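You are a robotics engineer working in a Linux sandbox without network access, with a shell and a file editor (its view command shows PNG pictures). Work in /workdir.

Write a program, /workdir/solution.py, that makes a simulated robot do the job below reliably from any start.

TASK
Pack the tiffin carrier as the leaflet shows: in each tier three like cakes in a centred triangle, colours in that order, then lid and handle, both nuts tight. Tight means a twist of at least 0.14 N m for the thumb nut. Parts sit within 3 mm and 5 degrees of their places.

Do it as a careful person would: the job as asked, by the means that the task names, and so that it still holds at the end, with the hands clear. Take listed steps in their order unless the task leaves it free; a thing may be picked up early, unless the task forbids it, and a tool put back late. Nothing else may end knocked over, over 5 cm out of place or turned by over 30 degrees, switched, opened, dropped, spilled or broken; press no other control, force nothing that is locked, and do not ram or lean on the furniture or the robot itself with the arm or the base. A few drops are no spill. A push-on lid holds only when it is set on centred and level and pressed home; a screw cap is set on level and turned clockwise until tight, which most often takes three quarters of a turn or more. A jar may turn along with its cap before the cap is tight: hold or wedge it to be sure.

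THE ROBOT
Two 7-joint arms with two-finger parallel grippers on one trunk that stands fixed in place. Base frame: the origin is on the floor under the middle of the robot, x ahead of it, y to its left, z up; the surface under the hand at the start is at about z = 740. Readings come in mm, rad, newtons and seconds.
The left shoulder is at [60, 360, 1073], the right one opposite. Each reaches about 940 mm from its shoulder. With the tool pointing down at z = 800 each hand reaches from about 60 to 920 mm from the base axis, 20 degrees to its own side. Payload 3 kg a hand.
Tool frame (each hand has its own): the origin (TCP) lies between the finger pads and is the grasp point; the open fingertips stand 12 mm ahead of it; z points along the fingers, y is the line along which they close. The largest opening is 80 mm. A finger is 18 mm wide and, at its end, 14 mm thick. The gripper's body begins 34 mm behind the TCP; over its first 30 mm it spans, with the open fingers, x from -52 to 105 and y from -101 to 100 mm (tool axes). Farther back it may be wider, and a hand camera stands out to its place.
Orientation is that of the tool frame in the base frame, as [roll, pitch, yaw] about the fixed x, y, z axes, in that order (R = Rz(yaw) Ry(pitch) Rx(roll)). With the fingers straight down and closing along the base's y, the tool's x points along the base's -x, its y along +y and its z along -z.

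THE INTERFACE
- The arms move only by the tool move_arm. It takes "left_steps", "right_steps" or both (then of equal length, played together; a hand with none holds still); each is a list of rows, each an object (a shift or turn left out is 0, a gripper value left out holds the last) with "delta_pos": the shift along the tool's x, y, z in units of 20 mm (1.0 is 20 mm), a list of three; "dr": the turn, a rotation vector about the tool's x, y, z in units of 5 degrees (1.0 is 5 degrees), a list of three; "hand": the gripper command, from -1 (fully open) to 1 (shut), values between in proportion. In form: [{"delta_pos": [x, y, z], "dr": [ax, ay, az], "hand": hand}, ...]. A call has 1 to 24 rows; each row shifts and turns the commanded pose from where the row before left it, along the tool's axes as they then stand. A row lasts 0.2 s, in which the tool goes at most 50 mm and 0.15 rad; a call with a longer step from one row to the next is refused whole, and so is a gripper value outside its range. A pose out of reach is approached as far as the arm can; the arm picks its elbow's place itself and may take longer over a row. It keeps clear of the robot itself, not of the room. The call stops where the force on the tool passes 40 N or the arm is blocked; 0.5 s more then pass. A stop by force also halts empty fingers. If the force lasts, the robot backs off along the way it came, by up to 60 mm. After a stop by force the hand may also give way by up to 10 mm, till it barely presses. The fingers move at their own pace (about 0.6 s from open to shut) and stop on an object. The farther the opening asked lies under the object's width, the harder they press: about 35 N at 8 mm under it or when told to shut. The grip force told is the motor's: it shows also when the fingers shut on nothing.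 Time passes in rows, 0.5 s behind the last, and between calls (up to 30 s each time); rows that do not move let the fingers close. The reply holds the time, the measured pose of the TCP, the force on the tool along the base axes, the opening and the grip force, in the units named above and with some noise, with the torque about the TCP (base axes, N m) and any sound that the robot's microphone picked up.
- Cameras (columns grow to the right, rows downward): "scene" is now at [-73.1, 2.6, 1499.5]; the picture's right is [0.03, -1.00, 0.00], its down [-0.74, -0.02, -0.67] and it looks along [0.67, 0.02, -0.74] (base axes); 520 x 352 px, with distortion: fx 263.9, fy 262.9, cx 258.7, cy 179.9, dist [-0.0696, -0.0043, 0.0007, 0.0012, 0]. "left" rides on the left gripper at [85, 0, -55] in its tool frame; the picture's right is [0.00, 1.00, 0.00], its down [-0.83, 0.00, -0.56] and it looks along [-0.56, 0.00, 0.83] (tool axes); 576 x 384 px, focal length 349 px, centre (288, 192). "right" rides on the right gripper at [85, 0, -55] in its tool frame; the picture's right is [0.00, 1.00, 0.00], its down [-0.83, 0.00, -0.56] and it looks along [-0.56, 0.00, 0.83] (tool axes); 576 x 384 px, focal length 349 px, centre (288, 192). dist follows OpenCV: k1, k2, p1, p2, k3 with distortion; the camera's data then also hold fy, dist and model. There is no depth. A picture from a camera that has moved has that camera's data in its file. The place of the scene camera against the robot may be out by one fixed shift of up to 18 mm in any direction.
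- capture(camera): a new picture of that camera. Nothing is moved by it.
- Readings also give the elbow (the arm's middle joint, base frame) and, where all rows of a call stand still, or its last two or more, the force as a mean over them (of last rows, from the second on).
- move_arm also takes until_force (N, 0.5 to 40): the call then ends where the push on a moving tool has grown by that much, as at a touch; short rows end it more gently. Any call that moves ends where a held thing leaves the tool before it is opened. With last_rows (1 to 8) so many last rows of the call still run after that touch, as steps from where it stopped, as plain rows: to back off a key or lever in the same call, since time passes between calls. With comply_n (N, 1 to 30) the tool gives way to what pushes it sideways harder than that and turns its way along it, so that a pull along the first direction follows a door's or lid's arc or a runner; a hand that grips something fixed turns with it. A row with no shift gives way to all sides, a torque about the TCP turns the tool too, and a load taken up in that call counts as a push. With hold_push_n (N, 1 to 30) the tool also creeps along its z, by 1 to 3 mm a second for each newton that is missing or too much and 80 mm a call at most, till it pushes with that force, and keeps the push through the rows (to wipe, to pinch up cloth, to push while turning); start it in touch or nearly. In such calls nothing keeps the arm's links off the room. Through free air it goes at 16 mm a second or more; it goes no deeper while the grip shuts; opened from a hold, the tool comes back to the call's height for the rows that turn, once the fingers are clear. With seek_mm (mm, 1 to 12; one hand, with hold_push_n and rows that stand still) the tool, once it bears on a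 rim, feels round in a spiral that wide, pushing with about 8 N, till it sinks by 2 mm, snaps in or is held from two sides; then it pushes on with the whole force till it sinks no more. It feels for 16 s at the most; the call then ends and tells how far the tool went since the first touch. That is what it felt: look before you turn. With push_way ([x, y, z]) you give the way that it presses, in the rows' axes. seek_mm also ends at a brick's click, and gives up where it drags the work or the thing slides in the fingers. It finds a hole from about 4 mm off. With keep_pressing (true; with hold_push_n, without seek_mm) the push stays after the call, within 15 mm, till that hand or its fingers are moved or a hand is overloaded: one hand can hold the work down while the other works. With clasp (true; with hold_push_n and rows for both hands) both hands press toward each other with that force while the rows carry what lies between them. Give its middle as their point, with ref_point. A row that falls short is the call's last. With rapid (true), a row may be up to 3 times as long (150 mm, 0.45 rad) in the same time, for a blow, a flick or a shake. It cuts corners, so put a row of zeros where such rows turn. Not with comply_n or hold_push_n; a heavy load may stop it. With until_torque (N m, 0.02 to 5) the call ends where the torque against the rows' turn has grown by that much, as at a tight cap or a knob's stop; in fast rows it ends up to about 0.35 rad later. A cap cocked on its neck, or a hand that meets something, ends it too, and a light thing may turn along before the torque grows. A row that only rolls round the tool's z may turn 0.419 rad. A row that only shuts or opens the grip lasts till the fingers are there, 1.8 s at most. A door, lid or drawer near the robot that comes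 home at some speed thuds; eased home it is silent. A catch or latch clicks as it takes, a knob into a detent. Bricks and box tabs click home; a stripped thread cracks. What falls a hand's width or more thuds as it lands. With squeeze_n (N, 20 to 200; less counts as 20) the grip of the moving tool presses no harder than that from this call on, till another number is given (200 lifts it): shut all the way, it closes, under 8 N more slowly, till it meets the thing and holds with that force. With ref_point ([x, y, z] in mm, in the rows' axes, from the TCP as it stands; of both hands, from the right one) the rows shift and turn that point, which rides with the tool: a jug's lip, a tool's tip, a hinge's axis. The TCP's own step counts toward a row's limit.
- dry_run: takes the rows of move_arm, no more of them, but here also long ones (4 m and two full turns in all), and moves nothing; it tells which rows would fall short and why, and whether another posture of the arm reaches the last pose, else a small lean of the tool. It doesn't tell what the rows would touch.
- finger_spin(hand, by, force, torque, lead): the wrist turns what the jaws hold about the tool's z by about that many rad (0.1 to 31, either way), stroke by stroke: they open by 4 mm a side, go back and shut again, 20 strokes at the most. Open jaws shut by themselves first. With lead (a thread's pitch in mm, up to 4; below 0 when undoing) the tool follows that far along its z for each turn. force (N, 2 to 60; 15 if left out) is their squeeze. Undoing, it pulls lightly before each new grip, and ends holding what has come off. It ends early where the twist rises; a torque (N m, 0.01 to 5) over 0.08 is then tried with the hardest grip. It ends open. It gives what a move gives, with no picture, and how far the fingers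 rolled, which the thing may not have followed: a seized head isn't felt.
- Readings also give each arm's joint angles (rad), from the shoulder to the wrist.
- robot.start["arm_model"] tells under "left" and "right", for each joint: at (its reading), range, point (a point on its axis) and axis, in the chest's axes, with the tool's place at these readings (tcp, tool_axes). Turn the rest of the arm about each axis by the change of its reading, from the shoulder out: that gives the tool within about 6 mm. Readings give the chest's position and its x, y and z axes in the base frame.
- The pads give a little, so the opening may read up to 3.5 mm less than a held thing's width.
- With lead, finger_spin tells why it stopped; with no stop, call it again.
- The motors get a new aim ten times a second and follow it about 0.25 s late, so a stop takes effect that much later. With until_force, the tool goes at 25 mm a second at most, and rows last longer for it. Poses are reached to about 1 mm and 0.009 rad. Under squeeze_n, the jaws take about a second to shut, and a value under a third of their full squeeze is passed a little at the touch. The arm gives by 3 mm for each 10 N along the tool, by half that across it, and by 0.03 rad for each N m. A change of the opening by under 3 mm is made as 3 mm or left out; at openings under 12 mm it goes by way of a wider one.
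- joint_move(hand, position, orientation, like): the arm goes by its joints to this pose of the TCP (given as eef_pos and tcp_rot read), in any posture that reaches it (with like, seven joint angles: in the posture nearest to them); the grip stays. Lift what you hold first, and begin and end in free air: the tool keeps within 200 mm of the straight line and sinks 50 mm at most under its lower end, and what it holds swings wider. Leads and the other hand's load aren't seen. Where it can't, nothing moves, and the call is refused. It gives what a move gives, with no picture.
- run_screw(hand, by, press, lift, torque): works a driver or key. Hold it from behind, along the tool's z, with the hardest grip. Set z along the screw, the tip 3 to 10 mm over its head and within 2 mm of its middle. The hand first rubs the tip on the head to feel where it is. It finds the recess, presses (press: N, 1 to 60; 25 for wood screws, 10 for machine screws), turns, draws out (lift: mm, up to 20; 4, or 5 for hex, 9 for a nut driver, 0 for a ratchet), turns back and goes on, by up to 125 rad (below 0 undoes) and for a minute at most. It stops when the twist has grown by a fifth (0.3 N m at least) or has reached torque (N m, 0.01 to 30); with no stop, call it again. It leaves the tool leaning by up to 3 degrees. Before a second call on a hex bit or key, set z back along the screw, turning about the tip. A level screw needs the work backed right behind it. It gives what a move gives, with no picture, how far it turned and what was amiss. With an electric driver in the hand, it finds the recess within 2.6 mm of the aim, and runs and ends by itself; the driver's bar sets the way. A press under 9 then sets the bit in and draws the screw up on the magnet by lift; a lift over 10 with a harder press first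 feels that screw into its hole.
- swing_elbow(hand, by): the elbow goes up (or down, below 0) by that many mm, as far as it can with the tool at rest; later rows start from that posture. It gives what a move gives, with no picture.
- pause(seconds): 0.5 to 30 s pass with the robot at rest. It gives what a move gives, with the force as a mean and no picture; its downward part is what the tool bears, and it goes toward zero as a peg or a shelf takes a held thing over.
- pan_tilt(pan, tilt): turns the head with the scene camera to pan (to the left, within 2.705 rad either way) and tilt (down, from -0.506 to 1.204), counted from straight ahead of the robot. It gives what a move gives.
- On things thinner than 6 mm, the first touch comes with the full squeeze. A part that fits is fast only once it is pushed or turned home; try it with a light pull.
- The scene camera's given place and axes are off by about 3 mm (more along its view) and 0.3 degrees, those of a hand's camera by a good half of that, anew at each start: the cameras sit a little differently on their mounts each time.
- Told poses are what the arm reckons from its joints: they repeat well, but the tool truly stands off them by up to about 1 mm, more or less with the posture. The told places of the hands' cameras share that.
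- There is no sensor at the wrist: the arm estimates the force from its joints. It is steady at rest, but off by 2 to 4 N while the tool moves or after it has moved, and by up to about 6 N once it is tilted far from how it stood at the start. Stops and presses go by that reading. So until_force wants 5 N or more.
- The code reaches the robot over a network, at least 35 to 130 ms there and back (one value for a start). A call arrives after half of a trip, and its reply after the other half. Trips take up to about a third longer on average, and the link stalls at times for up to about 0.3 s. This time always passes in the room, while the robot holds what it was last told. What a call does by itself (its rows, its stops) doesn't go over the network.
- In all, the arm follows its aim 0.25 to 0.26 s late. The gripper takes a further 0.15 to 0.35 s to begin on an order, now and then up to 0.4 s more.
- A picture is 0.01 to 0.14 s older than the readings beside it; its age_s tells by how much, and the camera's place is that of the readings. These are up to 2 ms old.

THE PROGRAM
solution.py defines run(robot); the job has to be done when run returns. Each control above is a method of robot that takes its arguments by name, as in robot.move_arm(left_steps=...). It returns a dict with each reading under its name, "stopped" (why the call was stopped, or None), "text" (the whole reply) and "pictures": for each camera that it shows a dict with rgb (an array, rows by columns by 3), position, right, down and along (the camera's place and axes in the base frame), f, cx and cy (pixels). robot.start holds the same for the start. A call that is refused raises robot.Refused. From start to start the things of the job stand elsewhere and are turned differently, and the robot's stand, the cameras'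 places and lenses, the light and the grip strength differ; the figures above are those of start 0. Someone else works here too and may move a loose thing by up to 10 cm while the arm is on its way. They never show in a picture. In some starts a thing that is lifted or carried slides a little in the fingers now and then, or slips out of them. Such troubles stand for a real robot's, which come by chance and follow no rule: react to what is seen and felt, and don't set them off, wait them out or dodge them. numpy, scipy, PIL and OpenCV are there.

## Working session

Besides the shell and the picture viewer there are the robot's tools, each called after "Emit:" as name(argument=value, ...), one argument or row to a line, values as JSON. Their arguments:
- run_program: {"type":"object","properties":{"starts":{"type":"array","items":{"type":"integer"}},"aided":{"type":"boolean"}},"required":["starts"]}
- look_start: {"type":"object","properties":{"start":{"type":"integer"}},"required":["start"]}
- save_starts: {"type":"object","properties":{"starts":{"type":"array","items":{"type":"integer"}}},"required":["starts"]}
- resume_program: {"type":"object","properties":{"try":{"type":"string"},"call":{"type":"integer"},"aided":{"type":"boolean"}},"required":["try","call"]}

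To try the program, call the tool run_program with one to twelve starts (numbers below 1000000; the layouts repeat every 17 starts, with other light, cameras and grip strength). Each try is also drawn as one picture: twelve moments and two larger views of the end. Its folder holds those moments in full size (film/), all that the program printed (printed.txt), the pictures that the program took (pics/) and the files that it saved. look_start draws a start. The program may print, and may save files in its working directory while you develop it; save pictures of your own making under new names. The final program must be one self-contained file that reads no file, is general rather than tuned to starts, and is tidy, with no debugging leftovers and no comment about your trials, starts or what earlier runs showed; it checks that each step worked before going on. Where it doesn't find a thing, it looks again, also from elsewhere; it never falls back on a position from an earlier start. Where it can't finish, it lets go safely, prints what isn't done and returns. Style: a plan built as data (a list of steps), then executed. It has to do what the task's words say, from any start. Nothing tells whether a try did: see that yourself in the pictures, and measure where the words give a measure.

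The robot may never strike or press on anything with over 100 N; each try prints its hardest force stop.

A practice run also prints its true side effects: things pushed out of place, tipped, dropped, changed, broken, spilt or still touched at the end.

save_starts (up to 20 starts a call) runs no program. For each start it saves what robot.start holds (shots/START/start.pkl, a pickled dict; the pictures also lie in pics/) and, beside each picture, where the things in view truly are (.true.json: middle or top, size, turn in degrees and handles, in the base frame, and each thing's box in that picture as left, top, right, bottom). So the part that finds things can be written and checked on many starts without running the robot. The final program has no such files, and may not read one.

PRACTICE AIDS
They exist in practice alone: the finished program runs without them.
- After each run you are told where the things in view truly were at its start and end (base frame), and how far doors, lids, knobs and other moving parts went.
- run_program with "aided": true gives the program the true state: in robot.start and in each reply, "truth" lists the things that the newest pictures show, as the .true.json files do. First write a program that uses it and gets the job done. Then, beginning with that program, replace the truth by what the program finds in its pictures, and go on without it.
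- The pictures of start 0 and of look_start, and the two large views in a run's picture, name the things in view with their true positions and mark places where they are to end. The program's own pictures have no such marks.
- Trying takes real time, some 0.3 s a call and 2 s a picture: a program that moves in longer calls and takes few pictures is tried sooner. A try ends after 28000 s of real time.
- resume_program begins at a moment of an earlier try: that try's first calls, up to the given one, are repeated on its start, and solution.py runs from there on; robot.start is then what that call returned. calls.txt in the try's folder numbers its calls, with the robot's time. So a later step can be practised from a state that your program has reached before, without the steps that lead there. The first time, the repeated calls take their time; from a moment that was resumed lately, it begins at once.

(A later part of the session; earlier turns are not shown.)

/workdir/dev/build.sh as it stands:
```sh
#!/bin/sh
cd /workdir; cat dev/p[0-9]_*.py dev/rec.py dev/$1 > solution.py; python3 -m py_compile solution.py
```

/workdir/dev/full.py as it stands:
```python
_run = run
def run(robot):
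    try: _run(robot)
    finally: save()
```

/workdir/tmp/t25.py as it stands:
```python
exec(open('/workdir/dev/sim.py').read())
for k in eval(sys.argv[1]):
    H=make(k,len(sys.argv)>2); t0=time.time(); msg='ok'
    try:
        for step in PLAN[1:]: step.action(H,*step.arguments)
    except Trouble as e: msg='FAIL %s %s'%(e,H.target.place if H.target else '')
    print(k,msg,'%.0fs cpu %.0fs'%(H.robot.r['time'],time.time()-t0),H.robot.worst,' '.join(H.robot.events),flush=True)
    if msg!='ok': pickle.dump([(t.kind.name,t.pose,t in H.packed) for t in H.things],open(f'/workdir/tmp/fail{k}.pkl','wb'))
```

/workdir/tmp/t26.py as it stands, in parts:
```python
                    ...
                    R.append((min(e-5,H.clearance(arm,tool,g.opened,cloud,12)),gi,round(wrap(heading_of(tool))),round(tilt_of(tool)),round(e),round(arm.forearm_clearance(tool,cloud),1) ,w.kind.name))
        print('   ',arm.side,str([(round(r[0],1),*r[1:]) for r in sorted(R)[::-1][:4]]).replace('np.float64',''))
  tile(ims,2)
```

```bash
cd /workdir; sleep 420; cat tmp/a.txt tmp/b.txt | sed 's/np.float64//g; s/  */ /g' | cut -c1-330; pgrep -f t25.py
```

```text
0 ok 856s cpu 120s (99, '') thumb nut[ 743 -331]>[659 -99] thumb nut[858 352]>[760 360]
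2 ok 954s cpu 93s (99, '') handle[576 -10]>[740 420] DRAG[-45. 30.] thumb nut[ 793 -150]>[ 719 -379] red cake[818 -46]>[799 -99] thumb nut[861 336]>[759 340]
4 ok 1027s cpu 96s (99, '') handle[567 36]>[759 440] DRAG[-60. 15.] green tier[720 196]>[800 239] green cake[831 15]>[660 319] red cake[ 514 -456]>[ 540 -540] yellow cake[ 891 -298]>[ 739 -260] thumb nut[893 335]>[760 340]
6 ok 965s cpu 88s (99, '') handle[566 53]>[740 379] DRAG[-30. 0.] green cake[ 672 -446]>[ 759 -440] thumb nut[880 468]>[760 440] thumb nut[ 869 -296]>[ 499 -280]
8 ok 882s cpu 123s (99, '') red cake[796 64]>[740 199] yellow cake[ 652 -165]>[720 200]
10 ok 911s cpu 95s (99, '') red cake[ 485 -265]>[700 220] green cake[ 555 -468]>[ 539 -540] yellow cake[491 -99]>[500 -59]
12 ok 927s cpu 74s (99, '') handle[590 118]>[660 400] DRAG[-105. 30.] red cake[ 700 -310]>[ 659 -500] thumb nut[890 -63]>[ 780 -180]
14 ok 931s cpu 115s (99, '') red cake[ 493 -349]>[500 0] pink tier[ 749 -127]>[720 279] green cake[ 611 -274]>[680 260] yellow cake[ 519 -445]>[ 660 -159]
16 ok 872s cpu 106s (99, '') green cake[ 540 -289]>[ 640 -180] yellow cake[ 399 -397]>[ 639 -180]
1 ok 851s cpu 115s (99, '') handle[525 44]>[560 440] DRAG[-90. 15.]
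3 ok 1228s cpu 198s (99, '') green tier[809 325]>[620 480] DRAG[ 15. 135.] handle[614 94]>[619 180] red cake[608 -64]>[639 59] green cake[871 22]>[600 20] handle[619 180]>[799 400] red cake[639 59]>[560 140] DRAG[-105. -105.] thumb nut[896 168]>[779 359] red cake[540 -92]>[579 459] pink tier[ 849 -155]>[ 820 -119] yellow cake[ 6
5 ok 881s cpu 125s (99, '') green cake[ 530 -313]>[ 680 -100] thumb nut[771 -8]>[739 320]
7 ok 858s cpu 103s (99, '') DRAG[-45. 0.] yellow cake[ 498 -399]>[620 240]
9 ok 981s cpu 120s (99, '') lid[574 363]>[579 440] handle[559 164]>[700 299] green cake[482 216]>[480 239] DRAG[-105. 30.] thumb nut[876 101]>[759 280] thumb nut[ 840 -212]>[ 740 -220]
11 ok 977s cpu 204s (99, '') DRAG[ 0. 30.] red cake[ 447 -285]>[720 200] yellow cake[ 608 -327]>[ 460 -100] thumb nut[749 -52]>[ 740 -260] thumb nut[642 124]>[600 200]
13 ok 891s cpu 95s (99, '') handle[587 142]>[580 239] green cake[680 16]>[700 440] DRAG[-90. -60.]
7292
7293
```

```bash
cd /workdir; sleep 45; tail -1 tmp/b.txt | cut -c1-300; pkill -f t25.py; sh dev/build.sh full.py
```

```text
15 ok 996s cpu 80s (99, '') handle[623  51]>[639 340] DRAG[-75.  45.] red cake[ 861 -105]>[ 759 -379] green cake[ 711 -460]>[ 720 -539] green cake[ 590 -451]>[ 599 -540] thumb nut[873 340]>[760 339]
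```

Emit:
run_program(
  starts=[41,46,20,21],
  aided=true,
)

```text
start 41: the program ran to its end; ended at 1782 s after 813 calls; force stops 0; side effects: none; picture: runs/045_start41/film.png
truly, at the start (base frame, mm): tiffin frame middle [708.0, 16.0, 830.0], turned -5.0 degrees; tiffin tier middle [683.0, 197.0, 763.0], turned -177.0 degrees; ang ku cake middle [529.0, -157.0, 757.0], turned 79.0 degrees; ang ku cake middle [723.0, -341.0, 751.0], turned 35.0 degrees; ang ku cake middle [417.0, -227.0, 751.0], turned 75.0 degrees; tiffin tier middle [756.0, -192.0, 763.0], turned 175.0 degrees; pandan cup cake middle [431.0, -337.0, 751.0], turned -153.0 degrees; pandan cup cake middle [443.0, -39.0, 751.0], turned -3.0 degrees; pandan cup cake middle [496.0, -307.0, 757.0], turned -69.0 degrees; tiffin tier middle [569.0, 528.0, 763.0], turned -27.0 degrees; apam cake middle [582.0, -262.0, 759.0], turned -163.0 degrees; apam cake middle [676.0, -418.0, 753.0], turned 179.0 degrees; apam cake middle [498.0, -399.0, 759.0], turned -59.0 degrees; tiffin lid middle [482.0, 315.0, 755.0], turned -171.0 degrees; tiffin handle middle [491.0, 105.0, 762.0], turned 92.0 degrees; thumb nut middle [784.0, 300.0, 747.0], turned 82.0 degrees
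truly, at the end (base frame, mm): tiffin frame middle [661.0, 15.0, 830.0], turned -7.0 degrees; tiffin tier middle [662.0, 15.0, 771.0], turned 173.0 degrees; tiffin tier middle [661.0, 15.0, 813.0], turned 173.0 degrees; tiffin tier middle [661.0, 15.0, 855.0], turned -7.0 degrees; tiffin lid middle [661.0, 15.0, 889.0], turned 152.0 degrees; tiffin handle middle [661.0, 15.0, 926.0], turned -7.0 degrees; thumb nut middle [582.0, 25.0, 917.0], turned 52.0 degrees; thumb nut middle [739.0, 6.0, 917.0], turned 83.0 degrees
three yellow cakes: the yellow cake is not in the hand
The carrier is packed.

start 46: the program ran to its end; ended at 1540 s after 863 calls; force stops 0; side effects: tingkat yellow2 on the floor; tingkat yellow2 broken; picture: runs/045_start46/film.png
truly, at the start (base frame, mm): tiffin frame middle [752.0, 35.0, 830.0], turned -162.0 degrees; tiffin tier middle [792.0, 255.0, 763.0], turned -85.0 degrees; ang ku cake middle [658.0, -476.0, 751.0], turned -21.0 degrees; ang ku cake middle [534.0, -199.0, 751.0], turned -67.0 degrees; ang ku cake middle [700.0, -309.0, 755.0], turned -39.0 degrees; tiffin tier middle [783.0, -164.0, 763.0], turned -84.0 degrees; pandan cup cake middle [822.0, -359.0, 751.0], turned -72.0 degrees; pandan cup cake middle [530.0, -294.0, 751.0], turned -82.0 degrees; pandan cup cake middle [737.0, -428.0, 751.0], turned -30.0 degrees; tiffin tier middle [750.0, 514.0, 763.0], turned -104.0 degrees; apam cake middle [494.0, -97.0, 753.0], turned 147.0 degrees; apam cake middle [596.0, -357.0, 759.0], turned -159.0 degrees; apam cake middle [675.0, -387.0, 759.0], turned 5.0 degrees; tiffin lid middle [610.0, 297.0, 755.0], turned -88.0 degrees; tiffin handle middle [591.0, 118.0, 762.0], turned -73.0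 degrees; thumb nut middle [524.0, 404.0, 747.0], turned -82.0 degrees
truly, at the end (base frame, mm): tiffin frame middle [601.0, 141.0, 830.0], turned -162.0 degrees; tiffin tier middle [600.0, 141.0, 771.0], turned -162.0 degrees; tiffin tier middle [602.0, 142.0, 813.0], turned -162.0 degrees; tiffin tier middle [601.0, 141.0, 855.0], turned -162.0 degrees; apam cake middle [576.0, 147.0, 853.0], turned -136.0 degrees; apam cake middle [596.0, -357.0, 759.0], turned -159.0 degrees; apam cake middle [537.0, 525.0, 13.0], turned 138.0 degrees; tiffin lid middle [641.0, 380.0, 755.0], turned -77.0 degrees; tiffin handle middle [621.0, 560.0, 762.0], turned -117.0 degrees; thumb nut middle [524.0, 404.0, 747.0], turned -82.0 degrees; thumb nut middle [889.0, -62.0, 747.0], turned 69.0 degrees
three yellow cakes: the yellow cake is not in the hand
three yellow cakes: not found: yellow cake
three yellow cakes: not found: yellow cake
three yellow cakes: not found: yellow cake
three yellow cakes: not found: yellow cake
Not done: three yellow cakes, lid, handle, first thumb nut, second thumb nut

start 20: the program ran to its end; ended at 382 s after 174 calls; force stops 0; side effects: none; picture: runs/045_start20/film.png
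truly, at the start (base frame, mm): tiffin frame middle [761.0, 92.0, 830.0], turned -88.0 degrees; tiffin tier middle [811.0, 326.0, 763.0], turned 4.0 degrees; ang ku cake middle [525.0, -186.0, 751.0], turned -134.0 degrees; ang ku cake middle [540.0, -92.0, 754.0], turned 90.0 degrees; ang ku cake middle [609.0, -64.0, 757.0], turned 110.0 degrees; tiffin tier middle [850.0, -154.0, 763.0], turned -7.0 degrees; pandan cup cake middle [809.0, -271.0, 751.0], turned 151.0 degrees; pandan cup cake middle [872.0, 22.0, 751.0], turned -144.0 degrees; pandan cup cake middle [603.0, -175.0, 757.0], turned -107.0 degrees; tiffin tier middle [788.0, 557.0, 763.0], turned -101.0 degrees; apam cake middle [601.0, -343.0, 759.0], turned 25.0 degrees; apam cake middle [547.0, 71.0, 753.0], turned -128.0 degrees; apam cake middle [757.0, -377.0, 753.0], turned -94.0 degrees; tiffin lid middle [600.0, 304.0, 755.0], turned -79.0 degrees; tiffin handle middle [616.0, 95.0, 762.0], turned -88.0 degrees; thumb nut middle [898.0, 168.0, 747.0], turned 61.0 degrees
truly, at the end (base frame, mm): tiffin frame middle [642.0, 93.0, 830.0], turned -86.0 degrees; tiffin tier middle [811.0, 326.0, 763.0], turned 4.0 degrees; ang ku cake middle [525.0, -186.0, 751.0], turned -134.0 degrees; ang ku cake middle [540.0, -92.0, 754.0], turned 90.0 degrees; ang ku cake middle [609.0, -64.0, 757.0], turned 110.0 degrees; tiffin tier middle [850.0, -154.0, 763.0], turned -7.0 degrees; pandan cup cake middle [809.0, -271.0, 751.0], turned 151.0 degrees; pandan cup cake middle [872.0, 22.0, 751.0], turned -144.0 degrees; pandan cup cake middle [603.0, -175.0, 757.0], turned -107.0 degrees; tiffin tier middle [788.0, 557.0, 763.0], turned -101.0 degrees; apam cake middle [601.0, -343.0, 759.0], turned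 25.0 degrees; apam cake middle [541.0, 58.0, 753.0], turned -117.0 degrees; apam cake middle [757.0, -377.0, 753.0], turned -94.0 degrees; tiffin lid middle [655.0, 268.0, 755.0], turned -81.0 degrees; tiffin handle middle [641.0, 460.0, 762.0], turned -44.0 degrees; thumb nut middle [746.0, -315.0, 747.0], turned -139.0 degrees
stand the frame within reach: there is no way to fetch the green tier
stand the frame within reach: there is no way to fetch the lid
stand the frame within reach: there is no way to fetch the lid
stand the frame within reach: there is no way to fetch the lid
stand the frame within reach: there is no way to fetch the lid
Not done: stand the frame within reach, green tier onto the rods, three red cakes, pink tier onto the rods, three green cakes, cream tier onto the rods, three yellow cakes, lid, handle, first thumb nut, second thumb nut

start 21: the program ran to its end; ended at 1284 s after 677 calls; force stops 0; side effects: none; picture: runs/045_start21/film.png
truly, at the start (base frame, mm): tiffin frame middle [676.0, -6.0, 830.0], turned -89.0 degrees; tiffin tier middle [721.0, 197.0, 763.0], turned -84.0 degrees; ang ku cake middle [503.0, 63.0, 751.0], turned 6.0 degrees; ang ku cake middle [603.0, -373.0, 757.0], turned 85.0 degrees; ang ku cake middle [514.0, -457.0, 755.0], turned 28.0 degrees; tiffin tier middle [750.0, -215.0, 763.0], turned -98.0 degrees; pandan cup cake middle [854.0, -466.0, 751.0], turned -83.0 degrees; pandan cup cake middle [833.0, 16.0, 751.0], turned 0.0 degrees; pandan cup cake middle [469.0, -381.0, 751.0], turned -46.0 degrees; tiffin tier middle [596.0, 472.0, 763.0], turned 117.0 degrees; apam cake middle [891.0, -298.0, 753.0], turned 83.0 degrees; apam cake middle [556.0, -272.0, 759.0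], turned -90.0 degrees; apam cake middle [646.0, -501.0, 753.0], turned 157.0 degrees; tiffin lid middle [548.0, 224.0, 755.0], turned 78.0 degrees; tiffin handle middle [569.0, 37.0, 762.0], turned -80.0 degrees; thumb nut middle [895.0, 336.0, 747.0], turned 43.0 degrees
truly, at the end (base frame, mm): tiffin frame middle [550.0, -17.0, 830.0], turned -53.0 degrees; tiffin tier middle [550.0, -16.0, 771.0], turned -53.0 degrees; tiffin tier middle [550.0, -17.0, 813.0], turned -53.0 degrees; pandan cup cake middle [526.0, -6.0, 809.0], turned 83.0 degrees; pandan cup cake middle [574.0, 1.0, 809.0], turned -103.0 degrees; pandan cup cake middle [554.0, -42.0, 809.0], turned 22.0 degrees; tiffin tier middle [596.0, 472.0, 763.0], turned 117.0 degrees; apam cake middle [891.0, -298.0, 753.0], turned 83.0 degrees; apam cake middle [556.0, -272.0, 759.0], turned -90.0 degrees; apam cake middle [646.0, -501.0, 753.0], turned 157.0 degrees; tiffin lid middle [548.0, 224.0, 755.0], turned 78.0 degrees; tiffin handle middle [760.0, 439.0, 762.0], turned -80.0 degrees; thumb nut middle [742.0, -370.0, 747.0], turned -26.0 degrees
stand the frame within reach: the left arm stopped short: stopped in row 2 (left hand): the arm was blocked (forearm on something outside); the commanded pose is now the measured one
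stand the frame within reach: the left arm stopped short: stopped in row 3 (left hand): the arm was blocked (forearm on something outside); the commanded pose is now the measured one
stand the frame within reach: the left arm stopped short: the left forearm leant on something, up to 14 N
three green cakes: no arm can pack the green cake
three green cakes: no arm can pack the green cake
three green cakes: no arm can pack the green cake
three green cakes: no arm can pack the green cake
three green cakes: no arm can pack the green cake
Not done: three green cakes, cream tier onto the rods, three yellow cakes, lid, handle, first thumb nut, second thumb nut
```

```bash
cd /workdir; for r in 46 41; do echo == $r; grep -B9 -m1 TROUBLE runs/045_start$r/notes.txt | cut -c1-190; T=$(grep -m1 TROUBLE runs/045_start$r/notes.txt | cut -d' ' -f2); grep -B13 -A1 -m1 "\] $T " runs/045_start$r/log.txt | sed 's/<[a-z]* joints allow[^>]*>//; s/ M \[[^]]*\]//' | cut -c1-260; done
```

```text
== 46
        yellow cake [575.47 147.04 841.71] yaw -162.3  tilt 0.0 sup 0.97/116
        yellow cake [616.85 158.65 841.71] yaw -162.2  tilt 0.0 sup 1.00/132
[98] 879s l fill gap 80.0 grip 0.1 Fz 0.7 yellow cake
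        [[22.4, -13.7, 8.1], [-20.6, -12.2, 8.1]]
        1
[100] 906s l under gap 52.1 grip 0.0 Fz 1.3 yellow cake [616.96 158.9  841.22] yaw -0.0 in hand [-7.79  0.74 72.16] tilt 0.0 sup 1.00/132
        yellow cake [616.62 158.86 841.16] yaw -0.0 in hand [-8.04  0.5  72.2 ] tilt 0.0 sup 1.00/72
[100] 924s l taken gap 32.5 grip 1.1 Fz 1.2 yellow cake [616.75 158.82 841.56] yaw -0.0 in hand [-2.61  0.14 22.59] tilt 0.0 sup 1.00/132
        35.72
TROUBLE 927.9 the yellow cake is not in the hand
[100] 911.7 l move_arm n2 [35.2]  -> [616.6 158.8 864.4] h -130.1 t 6.9 F [1.  0.5 1.4] gap 35.3 grip 0.2  
[100] 912.9 l move_arm n2 [32.8]  -> [616.6 158.8 864.3] h -130.1 t 6.9 F [1.1 0.4 1.2] gap 28.3 grip 12.0 stopped in row 2 (left hand): the held thing left the tool; the commanded pose is now the measured one 
[100] 914.1 l pause n0  {'seconds': 0.6} -> [616.6 158.8 864.3] h -130.1 t 6.9 F [1.1 0.5 1.5] gap 33.1 grip 1.2 
[100] 915.3 l pause n0  {'seconds': 0.6} -> [616.6 158.8 864.3] h -130.1 t 6.9 F [1.1 0.5 1.4] gap 33.1 grip 1.2 
[100] 916.5 l pause n0  {'seconds': 0.6} -> [616.6 158.8 864.3] h -130.1 t 6.9 F [1.1 0.5 1.4] gap 33.1 grip 0.6 
[100] 917.9 l move_arm n2 [39.8]  -> [616.6 158.8 864.3] h -130.1 t 6.9 F [1.1 0.4 1.5] gap 40.1 grip 0.0  
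[100] 919.1 l move_arm n2 [35.2]  -> [616.6 158.8 864.3] h -130.1 t 6.9 F [1.1 0.4 1.4] gap 35.1 grip 0.4  
[100] 920.4 l move_arm n2 [32.3]  -> [616.6 158.8 864.3] h -130.1 t 6.9 F [1.1 0.4 1.3] gap 27.7 grip 11.3 stopped in row 2 (left hand): the held thing left the tool; the commanded pose is now the measured one 
[100] 921.6 l pause n0  {'seconds': 0.6} -> [616.6 158.8 864.3] h -130.1 t 6.9 F [1.  0.4 1.4] gap 32.9 grip 6.5 
[100] 922.8 l pause n0  {'seconds': 0.6} -> [616.6 158.8 864.3] h -130.1 t 6.9 F [1.1 0.4 1.3] gap 32.9 grip 0.1 
[100] 924.0 l pause n0  {'seconds': 0.6} -> [616.6 158.8 864.3] h -130.1 t 6.9 F [1.2 0.6 1.2] gap 32.5 grip 1.1 
[100] 925.4 l move_arm n4   -> [616.1 158.4 889.6] h -130.1 t 6.9 F [-0.6  1.8 -0.2] gap 32.5 grip 1.1  
[100] 926.5 l move_arm n2   -> [616.3 158.5 904.6] h -130.1 t 6.9 F [0.2 0.3 0.3] gap 32.5 grip 1.0  
[100] 927.9 l move_arm n4   -> [618.  159.9 962.5] h -132.1 t 7.0 F [-0.5  0.5 -0.3] gap 32.5 grip 0.5  
[100] 928.9 l move_arm n2   -> [618.1 159.8 992.6] h -132.1 t 7.0 F [0.  1.6 0.4] gap 32.5 grip 1.2  
== 41
[82] 664s r under gap 51.9 grip 0.1 Fz 0.0 yellow cake [ 676.62 -417.59  740.05] yaw 0.0 in hand [-7.67  0.22 71.95] tilt 0.0 sup 1.00/156
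        yellow cake [ 676.66 -416.96  740.4 ] yaw -0.0 in hand [-8.06  0.68 71.55] tilt 0.0 sup 1.00/72
[82] 677s r taken gap 33.0 grip 1.1 Fz 0.4 yellow cake [ 676.49 -417.32  740.  ] yaw -0.0 in hand [-2.28 -0.46 22.49] tilt 0.0 sup 1.00/156
        16.17
[83] 684s r sight gap 33.0 grip 1.0 Fz 0.2 yellow cake [683.18   0.17 939.6 ] yaw 104.7 in hand [-2.28  0.   22.49] tilt 0.0 sup 1.00/156
        yellow cake [683.18   0.17 941.56] yaw 104.7 in hand [-2.04  0.01 20.55] tilt 0.0 sup 0.91/43
        yellow cake [683.07   0.26 941.47] yaw 104.7 in hand [-2.19  0.   20.62] tilt 0.0 sup 0.91/41
[83] 684s l carrier gap 79.9 grip 0.0 Fz 1.2 frame [661.99  15.55 741.26] yaw -5.4  tilt 0.1 sup 0.88/151
        cream tier [662.55  15.06 833.08] yaw -5.3  tilt 0.2 sup 0.97/226
TROUBLE 686.7 the yellow cake is not in the hand
[82] 665.8 r move_arm n4   -> [ 677.4 -416.7  791. ] h 39.9 t 6.8 F [2.1 0.5 0.1] gap 51.9 grip 0.1  
[82] 668.5 r move_arm n11  {'until_force': 8} -> [ 676.7 -416.8  762.6] h 40.0 t 7.2 F [-0.1  0.2  0.7] gap 51.9 grip 0.0  
[82] 669.9 r move_arm n2 [35.2]  -> [ 676.7 -416.8  762.6] h 40.0 t 7.2 F [-0.3  0.1  0.3] gap 35.1 grip 0.7  
[82] 671.0 r move_arm n2 [32.8]  -> [ 676.6 -416.7  762.7] h 39.9 t 7.2 F [-0.2  0.   0.2] gap 28.0 grip 14.7 stopped in row 2 (right hand): the held thing left the tool; the commanded pose is now the measured one 
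[82] 672.2 r pause n0  {'seconds': 0.6} -> [ 676.7 -416.7  762.7] h 39.9 t 7.2 F [-0.2  0.   0.4] gap 32.8 grip 6.9 
[82] 673.3 r pause n0  {'seconds': 0.6} -> [ 676.7 -416.7  762.7] h 39.9 t 7.2 F [-0.2  0.1  0.3] gap 42.7 grip 0.0 
[82] 674.5 r pause n0  {'seconds': 0.6} -> [ 676.6 -416.7  762.6] h 39.8 t 7.2 F [-0.3  0.1  0.3] gap 33.0 grip 1.5 
[82] 675.6 r pause n0  {'seconds': 0.6} -> [ 676.7 -416.7  762.6] h 39.8 t 7.2 F [-0.2  0.1  0.3] gap 33.0 grip 1.0 
[82] 676.9 r pause n0  {'seconds': 0.6} -> [ 676.7 -416.7  762.6] h 40.0 t 7.2 F [-0.2  0.1  0.4] gap 33.0 grip 1.1 
[82] 678.2 r move_arm n4   -> [ 677.1 -416.7  787.5] h 39.9 t 7.2 F [ 1.1  0.5 -1.7] gap 33.0 grip 1.5  
[82] 679.4 r move_arm n3   -> [ 676.8 -416.5  819.6] h 39.9 t 7.2 F [ 2.4 -0.2 -0.9] gap 33.0 grip 0.8  
[82] 683.8 r move_arm n19   -> [682.8   0.6 962.2] h -215.3 t 7.2 F [ 1.4 -0.1  0.2] gap 33.0 grip 1.0  
[83] 685.4 r move_arm n4   -> [683.8   0.5 945.9] h -215.4 t 7.2 F [4.1 0.6 1.2] gap 33.0 grip 1.3  
[83] 686.7 r move_arm n4   -> [684.1   0.2 912.2] h -214.9 t 7.1 F [ 3.  -2.4 -0.5] gap 33.0 grip 0.5  
[83] 687.9 r move_arm n3   -> [683.5   0.5 957.3] h -214.9 t 7.1 F [ 2.1  0.6 -2.3] gap 33.0 grip 1.0  
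```

```bash
cd /workdir && ls dev tmp | head -100 && wc -l dev/p*.py && cat dev/p0_head.py dev/p1_geom.py dev/p2_parts.py
```

```text
dev:
base0.py
base1.py
build.sh
e1.py
e2.py
e3.py
e4.py
e5.py
e5_body.py
e6.py
e6_body.py
e7.py
full.py
lab.py
p0_head.py
p1_geom.py
p2_parts.py
p3_fit.py
p4_arm.py
p5_room.py
p6_hands.py
p7_pack.py
p8_plan.py
rec.py
show.py
sim.py
state3.py

tmp:
a.png
a.txt
a0.png
a1.png
a10.png
a11.png
a12.png
a13.png
a2.png
a3.png
a4.png
a5.png
a6.png
a7.png
a8.png
a9.png
b.txt
e.py
ed.py
fail0.pkl
fail1.pkl
fail10.pkl
fail11.pkl
fail12.pkl
fail13.pkl
fail14.pkl
fail15.pkl
fail2.pkl
fail3.pkl
fail4.pkl
fail5.pkl
fail6.pkl
fail8.pkl
fail9.pkl
layout0.pkl
layout1.pkl
layout10.pkl
layout11.pkl
layout12.pkl
layout13.pkl
layout14.pkl
layout15.pkl
layout16.pkl
layout2.pkl
layout3.pkl
layout4.pkl
layout5.pkl
layout6.pkl
layout7.pkl
layout8.pkl
layout9.pkl
leaf.png
leaf2.png
p1.png
p2.png
r5.png
r7.png
restore.py
s.png
s1.png
s2.png
sc0.png
sc1.png
sc2.png
simall.out
simall.sh
strips.py
t1.py
t10.py
t11.py
   15 dev/p0_head.py
  154 dev/p1_geom.py
  232 dev/p2_parts.py
  263 dev/p3_fit.py
  179 dev/p4_arm.py
  195 dev/p5_room.py
  355 dev/p6_hands.py
  291 dev/p7_pack.py
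   47 dev/p8_plan.py
 1731 total
"""Packs the tiffin carrier in the order of its leaflet.

Lengths are in mm and angles in degrees. A pose is a 4 x 4 matrix in the base frame. A part's own
origin is the middle of its underside, with x along the line through its two holes or rods.
"""
import functools
import itertools
import math
from collections import Counter, namedtuple

import cv2
import numpy as np
from scipy.spatial import ConvexHull, cKDTree
from scipy.spatial.transform import Rotation


# ---------------------------------------------------------------- geometry

UP = np.array([0.0, 0.0, 1.0])


def vec(*values):
    return np.array(values, float)


def norm(v):
    return np.linalg.norm(v, axis=-1)


def level_distance(a, b):
    return norm((a - b)[..., :2])


def unit(v):
    return v / np.maximum(norm(v), 1e-9)[..., None]


def wrap(angle, period=360.0):
    return (angle + period / 2) % period - period / 2


def bearing(v):
    return math.degrees(math.atan2(v[1], v[0]))


def toward(angle):
    return vec(math.cos(math.radians(angle)), math.sin(math.radians(angle)), 0)


def pose(place=(0, 0, 0), yaw=0.0, pitch=0.0, roll=0.0):
    matrix = np.eye(4)
    matrix[:3, :3] = Rotation.from_euler('xyz', [roll, pitch, yaw], degrees=True).as_matrix()
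    matrix[:3, 3] = place
    return matrix


def tool_pose(place, heading=0.0, lean=0.0):
    """Fingers down, the hand's camera facing `heading`, the fingertips leant that way by `lean`."""
    return pose(place, heading, -lean) @ np.diag([-1.0, 1.0, -1.0, 1.0])


def heading_of(tool):
    return bearing(tool[:3, 1]) - 90


def place_of(matrix):
    return matrix[:3, 3].copy()


def yaw_of(matrix):
    return bearing(matrix[:3, 0])


def tilt_of(matrix):
    return math.degrees(math.acos(min(1.0, abs(matrix[2, 2]))))


def shifted(matrix, by):
    return pose(by) @ matrix


def raised(matrix, by):
    return shifted(matrix, by * UP)


def nudged(matrix, twist):
    """The pose shifted by twist[:3] and turned about its own origin by twist[3:] (rad, base axes)."""
    result = matrix.copy()
    result[:3, :3] = Rotation.from_rotvec(twist[3:]).as_matrix() @ matrix[:3, :3]
    result[:3, 3] += twist[:3]
    return result


def twist_between(start, end):
    turn = Rotation.from_matrix(end[:3, :3] @ start[:3, :3].T).as_rotvec()
    return np.r_[end[:3, 3] - start[:3, 3], turn]


def inverse(matrix):
    return np.linalg.inv(matrix)


def carried(matrix, points):
    return np.asarray(points, float) @ matrix[:3, :3].T + matrix[:3, 3]


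def circle(radius, height, count, centre=(0, 0)):
    angle = (np.arange(count) + 0.5) * 2 * np.pi / count
    return np.c_[centre[0] + radius * np.cos(angle), centre[1] + radius * np.sin(angle), np.full(count, height)]


# A solid is a box, or an upright cylinder with an optional bore; a shape is a list of solids.
Solid = namedtuple('Solid', 'centre half bore')


def box(x, y, z):
    spans = np.sort(np.array([x, y, z], float))
    return Solid(spans.mean(1), (spans[:, 1] - spans[:, 0]) / 2, None)


def drum(radius, z, centre=(0, 0), bore=0.0):
    return Solid(vec(*centre, (z[0] + z[1]) / 2), vec(radius, radius, abs(z[1] - z[0]) / 2), bore)


def distance_to(shape, points):
    """Signed distance from points to a shape."""
    least = np.full(points.shape[:-1], np.inf)
    for centre, half, bore in shape:
        offset = np.abs(points - centre)
        over = offset - half
        if bore is not None:
            radial = np.hypot(offset[..., 0], offset[..., 1])
            over[..., 0] = np.maximum(radial - half[0], bore - radial) if bore else radial - half[0]
            over[..., 1] = -np.inf
        least = np.minimum(least, norm(np.maximum(over, 0)) + np.minimum(over.max(-1), 0))
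    return least


def hidden_by(shape, points, eye, shrink):
    """Which points' lines of sight pass through the shape, taken `shrink` smaller all round."""
    ways, hidden = eye - points + 1e-9, np.zeros(len(points), bool)
    for centre, half, bore in shape:
        start, half = points - centre, np.maximum(half - shrink, 0)
        crossings = (np.array([-half, half])[:, None] - start) / ways
        enter = np.maximum(crossings.min(0).max(1), 2 / norm(ways))
        leave = np.minimum(crossings.max(0).min(1), 1)
        through = enter < leave
        if bore is not None:
            nearest = np.clip(-(start * ways)[:, :2].sum(1) / norm(ways[:, :2]) ** 2, enter, leave)
            radial = norm(start[:, :2] + np.array([nearest, enter, leave])[..., None] * ways[:, :2])
            through &= (radial[0] < half[0]) & (radial.max(0) > bore + shrink)
        hidden |= through
    return hidden


def skin_of(shape, spacing=4.0):
    """Points spread over a shape's surface."""
    clouds = []
    for centre, half, bore in shape:
        axes = [np.linspace(-h, h, int(2 * h / spacing) + 2) for h in half]
        grid = np.stack(np.meshgrid(*axes), -1).reshape(-1, 3)
        if bore is None:
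            clouds.append(centre + grid[np.isclose(np.abs(grid), half).any(1)])
            continue
        radial = np.hypot(grid[:, 0], grid[:, 1])
        clouds.append(centre + grid[np.isclose(grid[:, 2], half[2]) & (radial < half[0]) & (radial > bore)])
        clouds += [centre + circle(r, z, int(6.3 * r / spacing) + 4) for r in (half[0], bore) if r for z in axes[2]]
    return np.vstack(clouds)



# ---------------------------------------------------------------- the parts

TABLE = 740.0
HOLES = (-79.0, 79.0)
ROD_TOP, DISH_FLOOR, DISH_RIM = 180.0, 8.0, 12.0
TIER_RIM, TIER_FLOOR, EAR_UNDER, EAR_TOP = 47.0, 8.0, 34.0, 39.0
TIER_PITCH, HANDLE_SEAT, NUT_START, THREAD_PITCH = 42.0, 164.0, 176.0, 1.0
KNOB_TOP, BAR_TOP, NUT_TOP, TRAY_TOP = 30.0, 5.0, 14.0, 6.0

# An edge is a run of points with tangents, the part lying to the left as the camera sees it. Its
# tint weighs red, green and blue so that the left side is the higher; ANY takes every contrast.
Edge = namedtuple('Edge', 'points tangents tint')
ANY, LIGHT = vec(0, 0, 0), vec(0.58, 0.58, 0.58)


def ring(radius, height, eye, centre=(0, 0), tint=ANY, hole=False, side=0, spacing=3.0):
    """A level circle; side 1 keeps the arc that faces the eye, side -1 the far arc."""
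    points = circle(radius, height, max(20, int(6.3 * radius / spacing)), centre)
    outward = unit((points - vec(*centre, height)))
    keep = side * (unit(eye - points) * outward).sum(1) >= 0.05 * abs(side)
    return Edge(points[keep], np.cross(UP, outward[keep]) * (-1 if hole else 1), tint)


def line(start, end, tint=ANY, spacing=2.0):
    start, end = vec(*start), vec(*end)
    count = max(2, int(norm(end - start) / spacing))
    share = (np.arange(count)[:, None] + 0.5) / count
    return Edge(start + share * (end - start), np.tile(unit(end - start), (count, 1)), tint)


def flanks(radius, z, eye, centre=(0, 0), tint=ANY, spacing=2.0):
    """The two outlines of an upright cylinder."""
    middle = vec(*centre, 0)
    away = (eye - middle)[:2]
    spread = math.degrees(math.acos(min(1.0, radius / norm(away))))
    right, left = (middle + radius * toward(bearing(away) + sign * spread) for sign in (1, -1))
    return [line(right + z[0] * UP, right + z[1] * UP, tint, spacing),
            line(left + z[1] * UP, left + z[0] * UP, tint, spacing)]


def outline(profile, eye, tint):
    """The silhouette of a convex turned shape, given as (radius, height) pairs."""
    points = np.vstack([circle(radius, height, 60) for radius, height in profile])
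    ahead = unit(points.mean(0) - eye)
    right = unit(np.cross(ahead, UP + vec(1e-3, 0, 0)))
    rays = points - eye
    flat = np.c_[rays @ right, rays @ np.cross(right, ahead)] / (rays @ ahead)[:, None]
    corners = points[ConvexHull(flat).vertices]
    steps = np.roll(corners, -1, 0) - corners
    counts = np.ceil(norm(steps) / 2.5).astype(int)
    share = np.concatenate([(np.arange(n) + 0.5) / n for n in counts])[:, None]
    return Edge(np.repeat(corners, counts, 0) + share * np.repeat(steps, counts, 0),
                np.repeat(unit(steps), counts, 0), tint)


def frame_edges(eye):
    edges = [ring(64.9, DISH_RIM, eye), ring(61.4, DISH_RIM - 0.4, eye, hole=True, side=-1)]
    for x in HOLES:
        corners = [np.sign(x) * vec(along, across, 0) + 4.5 * UP
                   for along, across in ((67, -11), (90, -11), (90, 11), (67, 11))]
        edges += [line(a, b) for a, b in zip(corners, corners[1:])]
        edges += flanks(3.1, (8, ROD_TOP - 24), eye, (x, 0), spacing=4)
        edges += flanks(3.0, (ROD_TOP - 22, ROD_TOP - 2), eye, (x, 0), spacing=0.8)
        edges.append(ring(2.0, ROD_TOP, eye, (x, 0), side=-1))
    return edges


def tier_edges(eye):
    close = norm(eye - TIER_RIM * UP) < 130
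    step = 1.2 if close else 3.0
    edges = [ring(64.0, TIER_RIM, eye, side=-1), ring(64.0, TIER_RIM - 0.3, eye, tint=LIGHT, side=1, spacing=step),
             ring(61.0, TIER_RIM, eye, tint=LIGHT, hole=True), *flanks(64.0, (6, TIER_RIM - 4), eye, spacing=step)]
    if close:
        edges.append(ring(64.4, TIER_RIM - 2, eye, tint=-LIGHT, side=1, spacing=step))
    for x in HOLES:
        ear = ring(9.5, EAR_TOP, eye, (x, 0), spacing=1.2)
        free = np.abs(ear.points[:, 0]) > abs(x) - 6
        edges += [Edge(ear.points[free], ear.tangents[free], ANY),
                  ring(4.45, EAR_TOP, eye, (x, 0), hole=True, spacing=0.9)]
    return edges


def lid_edges(eye):
    return [ring(65.3, 7.2, eye, tint=vec(-0.3, 0.9, 0.3)), ring(17.9, 28.5, eye, tint=-LIGHT, side=-1, spacing=2),
            ring(16.7, 15.0, eye, tint=-LIGHT, side=1, spacing=2), *flanks(17.6, (18, 27), eye, tint=-LIGHT)]


def handle_edges(eye):
    corners = [(x, y, BAR_TOP) for x, y in ((-91, -11), (91, -11), (91, 11), (-91, 11), (-91, -11))]
    edges = [line(a, b) for a, b in zip(corners, corners[1:])]
    for s in (-1, 1):
        edges += [line((36.8 * s, -8 * s, 41.5), (36.8 * s, 8 * s, 41.5), LIGHT, spacing=1),
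                  line((34.3 * s, 8 * s, 41.5), (34.3 * s, -8 * s, 41.5), LIGHT, spacing=1)]
    return edges + [ring(4.5, BAR_TOP, eye, (x, 0), hole=True, spacing=0.8) for x in HOLES]


def nut_edges(eye):
    return [ring(12.8, NUT_TOP, eye, tint=vec(0.4, 0.8, -0.45), spacing=1.5),
            ring(3.0, NUT_TOP, eye, tint=vec(0.7, 0.7, 0), hole=True, spacing=0.8)]


def ang_ku_edges(eye):
    return [outline([(17.7, 0.6), (18.4, 7.4), (17.1, 14.2), (9.6, 20.5)], eye, vec(0.7, -0.7, -0.1))]


def pandan_edges(eye):
    return [outline([(15.5, 0.1), (18.6, 16.9), (16.4, 20.0)], eye, vec(-0.55, 0.8, -0.25)),
            outline([(9.6, 17.9), (8.3, 21.5)], eye, vec(0.6, 0.3, 0.75))]


def apam_edges(eye):
    return [outline([(17.8, 14.5), (18.8, 17.3), (15.0, 23.8)], eye, vec(0.4, 0.4, -0.8))]


# Bounds on log(red / green), log(blue / green) and green in a balanced picture.
COLOURS = {
    'table': ((0.22, -0.42, 30), (0.42, -0.16, 160)),
    'steel': ((-0.03, -0.21, 95), (0.14, 0.08, 999)),
    'slate': ((-0.22, -0.06, 20), (0.04, 0.25, 125)),
    'mint': ((-0.50, -0.45, 45), (-0.07, -0.06, 999)),
    'pink': ((0.22, -0.10, 40), (0.70, 0.18, 999)),
    'cream': ((0.02, -0.56, 70), (0.20, -0.21, 999)),
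    'brass': ((0.22, -3.00, 55), (0.48, -0.68, 150)),
    'red': ((0.70, -1.00, 5), (3.00, 0.35, 999)),
    'leaf': ((-1.20, -2.00, 20), (-0.18, -0.45, 999)),
    'yellow': ((-0.02, -3.00, 105), (0.28, -0.70, 999)),
}

# A patch is a level solid that shows a colour from above, or that must not show it.
Patch = namedtuple('Patch', 'colour solid wanted', defaults=[True])


def disc(colour, height, radius, bore=0.0, wanted=True):
    return Patch(colour, drum(radius, (height - 1, height + 1), bore=bore), wanted)


def strip(colour, height, x, y, wanted=True):
    return Patch(colour, box(x, y, (height - 1, height + 1)), wanted)


class Kind:
    """What a sort of thing looks like. Turned by `period` it looks the same; 0 stands for round."""

    def __init__(self, name, shape, patches, edges=None, period=0, yaws=(0,), roughness=0.0):
        self.name, self.shape, self.patches, self.edges = name, shape, patches, edges
        self.period, self.yaws, self.roughness = period, yaws, roughness
        self.skin = skin_of(shape, 4.0 if edges else 8.0)
        self.radius, self.height = norm(self.skin[:, :2]).max(), self.skin[:, 2].max()


def tier_kind(name, colour):
    shape = [drum(64, (0, TIER_FLOOR)), drum(64, (0, TIER_RIM), bore=61),
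             *(drum(9.5, (EAR_UNDER, EAR_TOP), (x, 0), bore=4.45) for x in HOLES)]
    patches = [disc(colour, TIER_RIM, 61, 45), disc(colour, TIER_RIM, 78, 68, False), disc('slate', 28, 14, wanted=False)]
    return Kind(name, shape, patches, tier_edges, period=180)


def cake_kind(name, height, edges, patches, roughness):
    return Kind(name, [drum(18.5, (0, height - 5)), drum(9, (0, height))], patches, edges, roughness=roughness)


FRAME = Kind('frame', [drum(65, (0, DISH_FLOOR)), drum(65, (0, DISH_RIM), bore=61), box((-90, 90), (-11, 11), (0, 4.5)),
                       *(drum(3, (0, ROD_TOP), (x, 0)) for x in HOLES)],
             [disc('steel', 10, 58), disc('table', 10, 82, 70)], frame_edges, period=180)
GREEN_TIER, PINK_TIER = tier_kind('green tier', 'mint'), tier_kind('pink tier', 'pink')
CREAM_TIER = tier_kind('cream tier', 'cream')
LID = Kind('lid', [drum(65, (0, 7)), drum(48, (0, 11)), drum(28, (0, 14)), drum(17, (0, KNOB_TOP))],
           [disc('mint', 10, 60, 36), disc('slate', 28, 14)], lid_edges)
HANDLE = Kind('handle', [box((-91, 91), (-11, 11), (0, BAR_TOP)), box((-37, 37), (-8, 8), (28, 43.5)),
                         *(box((s * 34, s * 37), (-8, 8), (0, 41.7)) for s in (-1, 1))],
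              [strip('steel', 5, (55, 89), (-9, 9)), strip('steel', 5, (-89, -55), (-9, 9)),
               strip('steel', 5, (-89, 89), (15, 23), False), strip('steel', 5, (-89, 89), (-23, -15), False),
               strip('steel', 36, (-28, 28), (-4, 4), False)], handle_edges, period=180, yaws=range(0, 180, 5))
NUT = Kind('thumb nut', [drum(13, (0, NUT_TOP))], [disc('brass', 13, 10.5, 5), disc('brass', 13, 22, 16, False)],
           nut_edges, roughness=0.15)
ANG_KU = cake_kind('red cake', 22, ang_ku_edges, [disc('red', 16, 14), disc('red', 16, 27, 22, False)], 0.4)
PANDAN = cake_kind('green cake', 23, pandan_edges, [disc('steel', 25, 5), disc('leaf', 23, 17, 12.5)], 0.4)
APAM = cake_kind('yellow cake', 26, apam_edges, [disc('yellow', 24, 15), disc('yellow', 24, 27, 22, False)], 0.7)
TRAY = Kind('tray', [box((-66, 66), (-166, 166), (0, TRAY_TOP))],
            [strip('leaf', 6, (-58, 58), (-158, 158)), strip('table', 6, (-66, 66), (-166, 166), False)],
            yaws=range(-20, 21, 2))
LEAFLET = Kind('leaflet', [box((0.577 * z - 4, 0.577 * z + 16), (-215, 215), (z, z + 18)) for z in range(0, 270, 18)],
               [strip('steel', 14, (2, 14), (-205, 205)), strip('steel', 90, (40, 64), (-205, 205)),
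                strip('table', 0, (-24, -6), (-205, 205))], yaws=range(-20, 21, 2))
CAKES, TIERS = (ANG_KU, PANDAN, APAM), (GREEN_TIER, PINK_TIER, CREAM_TIER)
STOCK = {TRAY: 1, LEAFLET: 1, FRAME: 1, LID: 1, HANDLE: 1, **dict.fromkeys(TIERS, 1), NUT: 2, **dict.fromkeys(CAKES, 3)}


class Thing:
    """One thing in the room; `support` is the share of its edges that the last fit found."""

    def __init__(self, kind, where):
        self.kind, self.pose = kind, where.copy()
        self.support, self.seen = 0.0, 0

    @property
    def place(self):
        return place_of(self.pose)

    @property
    def skin(self):
        return carried(self.pose, self.kind.skin)

    @property
    def confirmed(self):
        return self.seen >= 20 and self.support > (0.3 if self.kind in CAKES else 0.6)

    def distance(self, points):
        return distance_to(self.kind.shape, carried(inverse(self.pose), points))


HAND_CORNERS = [(x, side * y, z) for x, y, z in ((109, 14, -45), (-52, 18, -41), (19, 101, -34), (-19, 101, -34))
                for side in (-1, 1)]


def hand_shape(gap):
    """The gripper and wrist in the tool frame, with the fingers `gap` apart."""
    shape = [box((-18.5, 18.5), (-101, 101), (-100, -34)), box((-22, 22), (0, 101), (-100, -55)),
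             box((-26, 26), (-55, 55), (-100, -34)), drum(34, (-110, -65)), drum(45, (-260, -100)),
             box((-32, 32), (0, 92), (-160, -88)), box((-39, 39), (0, 55), (-160, -95)), drum(26, (-145, -103), (-45, 45)),
             box((-8, 8), (-108, -40), (-122, -80)), box((-52, -25), (-18, 18), (-82, -41)),
             box((71, 109), (-14, 14), (-83, -45)), box((25, 80), (-6, 6), (-96, -66))]
    return shape + finger_shape(gap)


def finger_shape(gap):
    sections = ((9, 0, 15, (-7, 12)), (9.5, 6, 19, (-14, -7)), (10, 10, 22.2, (-19, -14)),
                (10, 11, 24.2, (-24, -19)), (10.5, 12, 26, (-34, -24)))
    return [box((-half, half), (s * (gap / 2 + inner), s * (gap / 2 + outer)), z)
            for half, inner, outer, z in sections for s in (-1, 1)]
```

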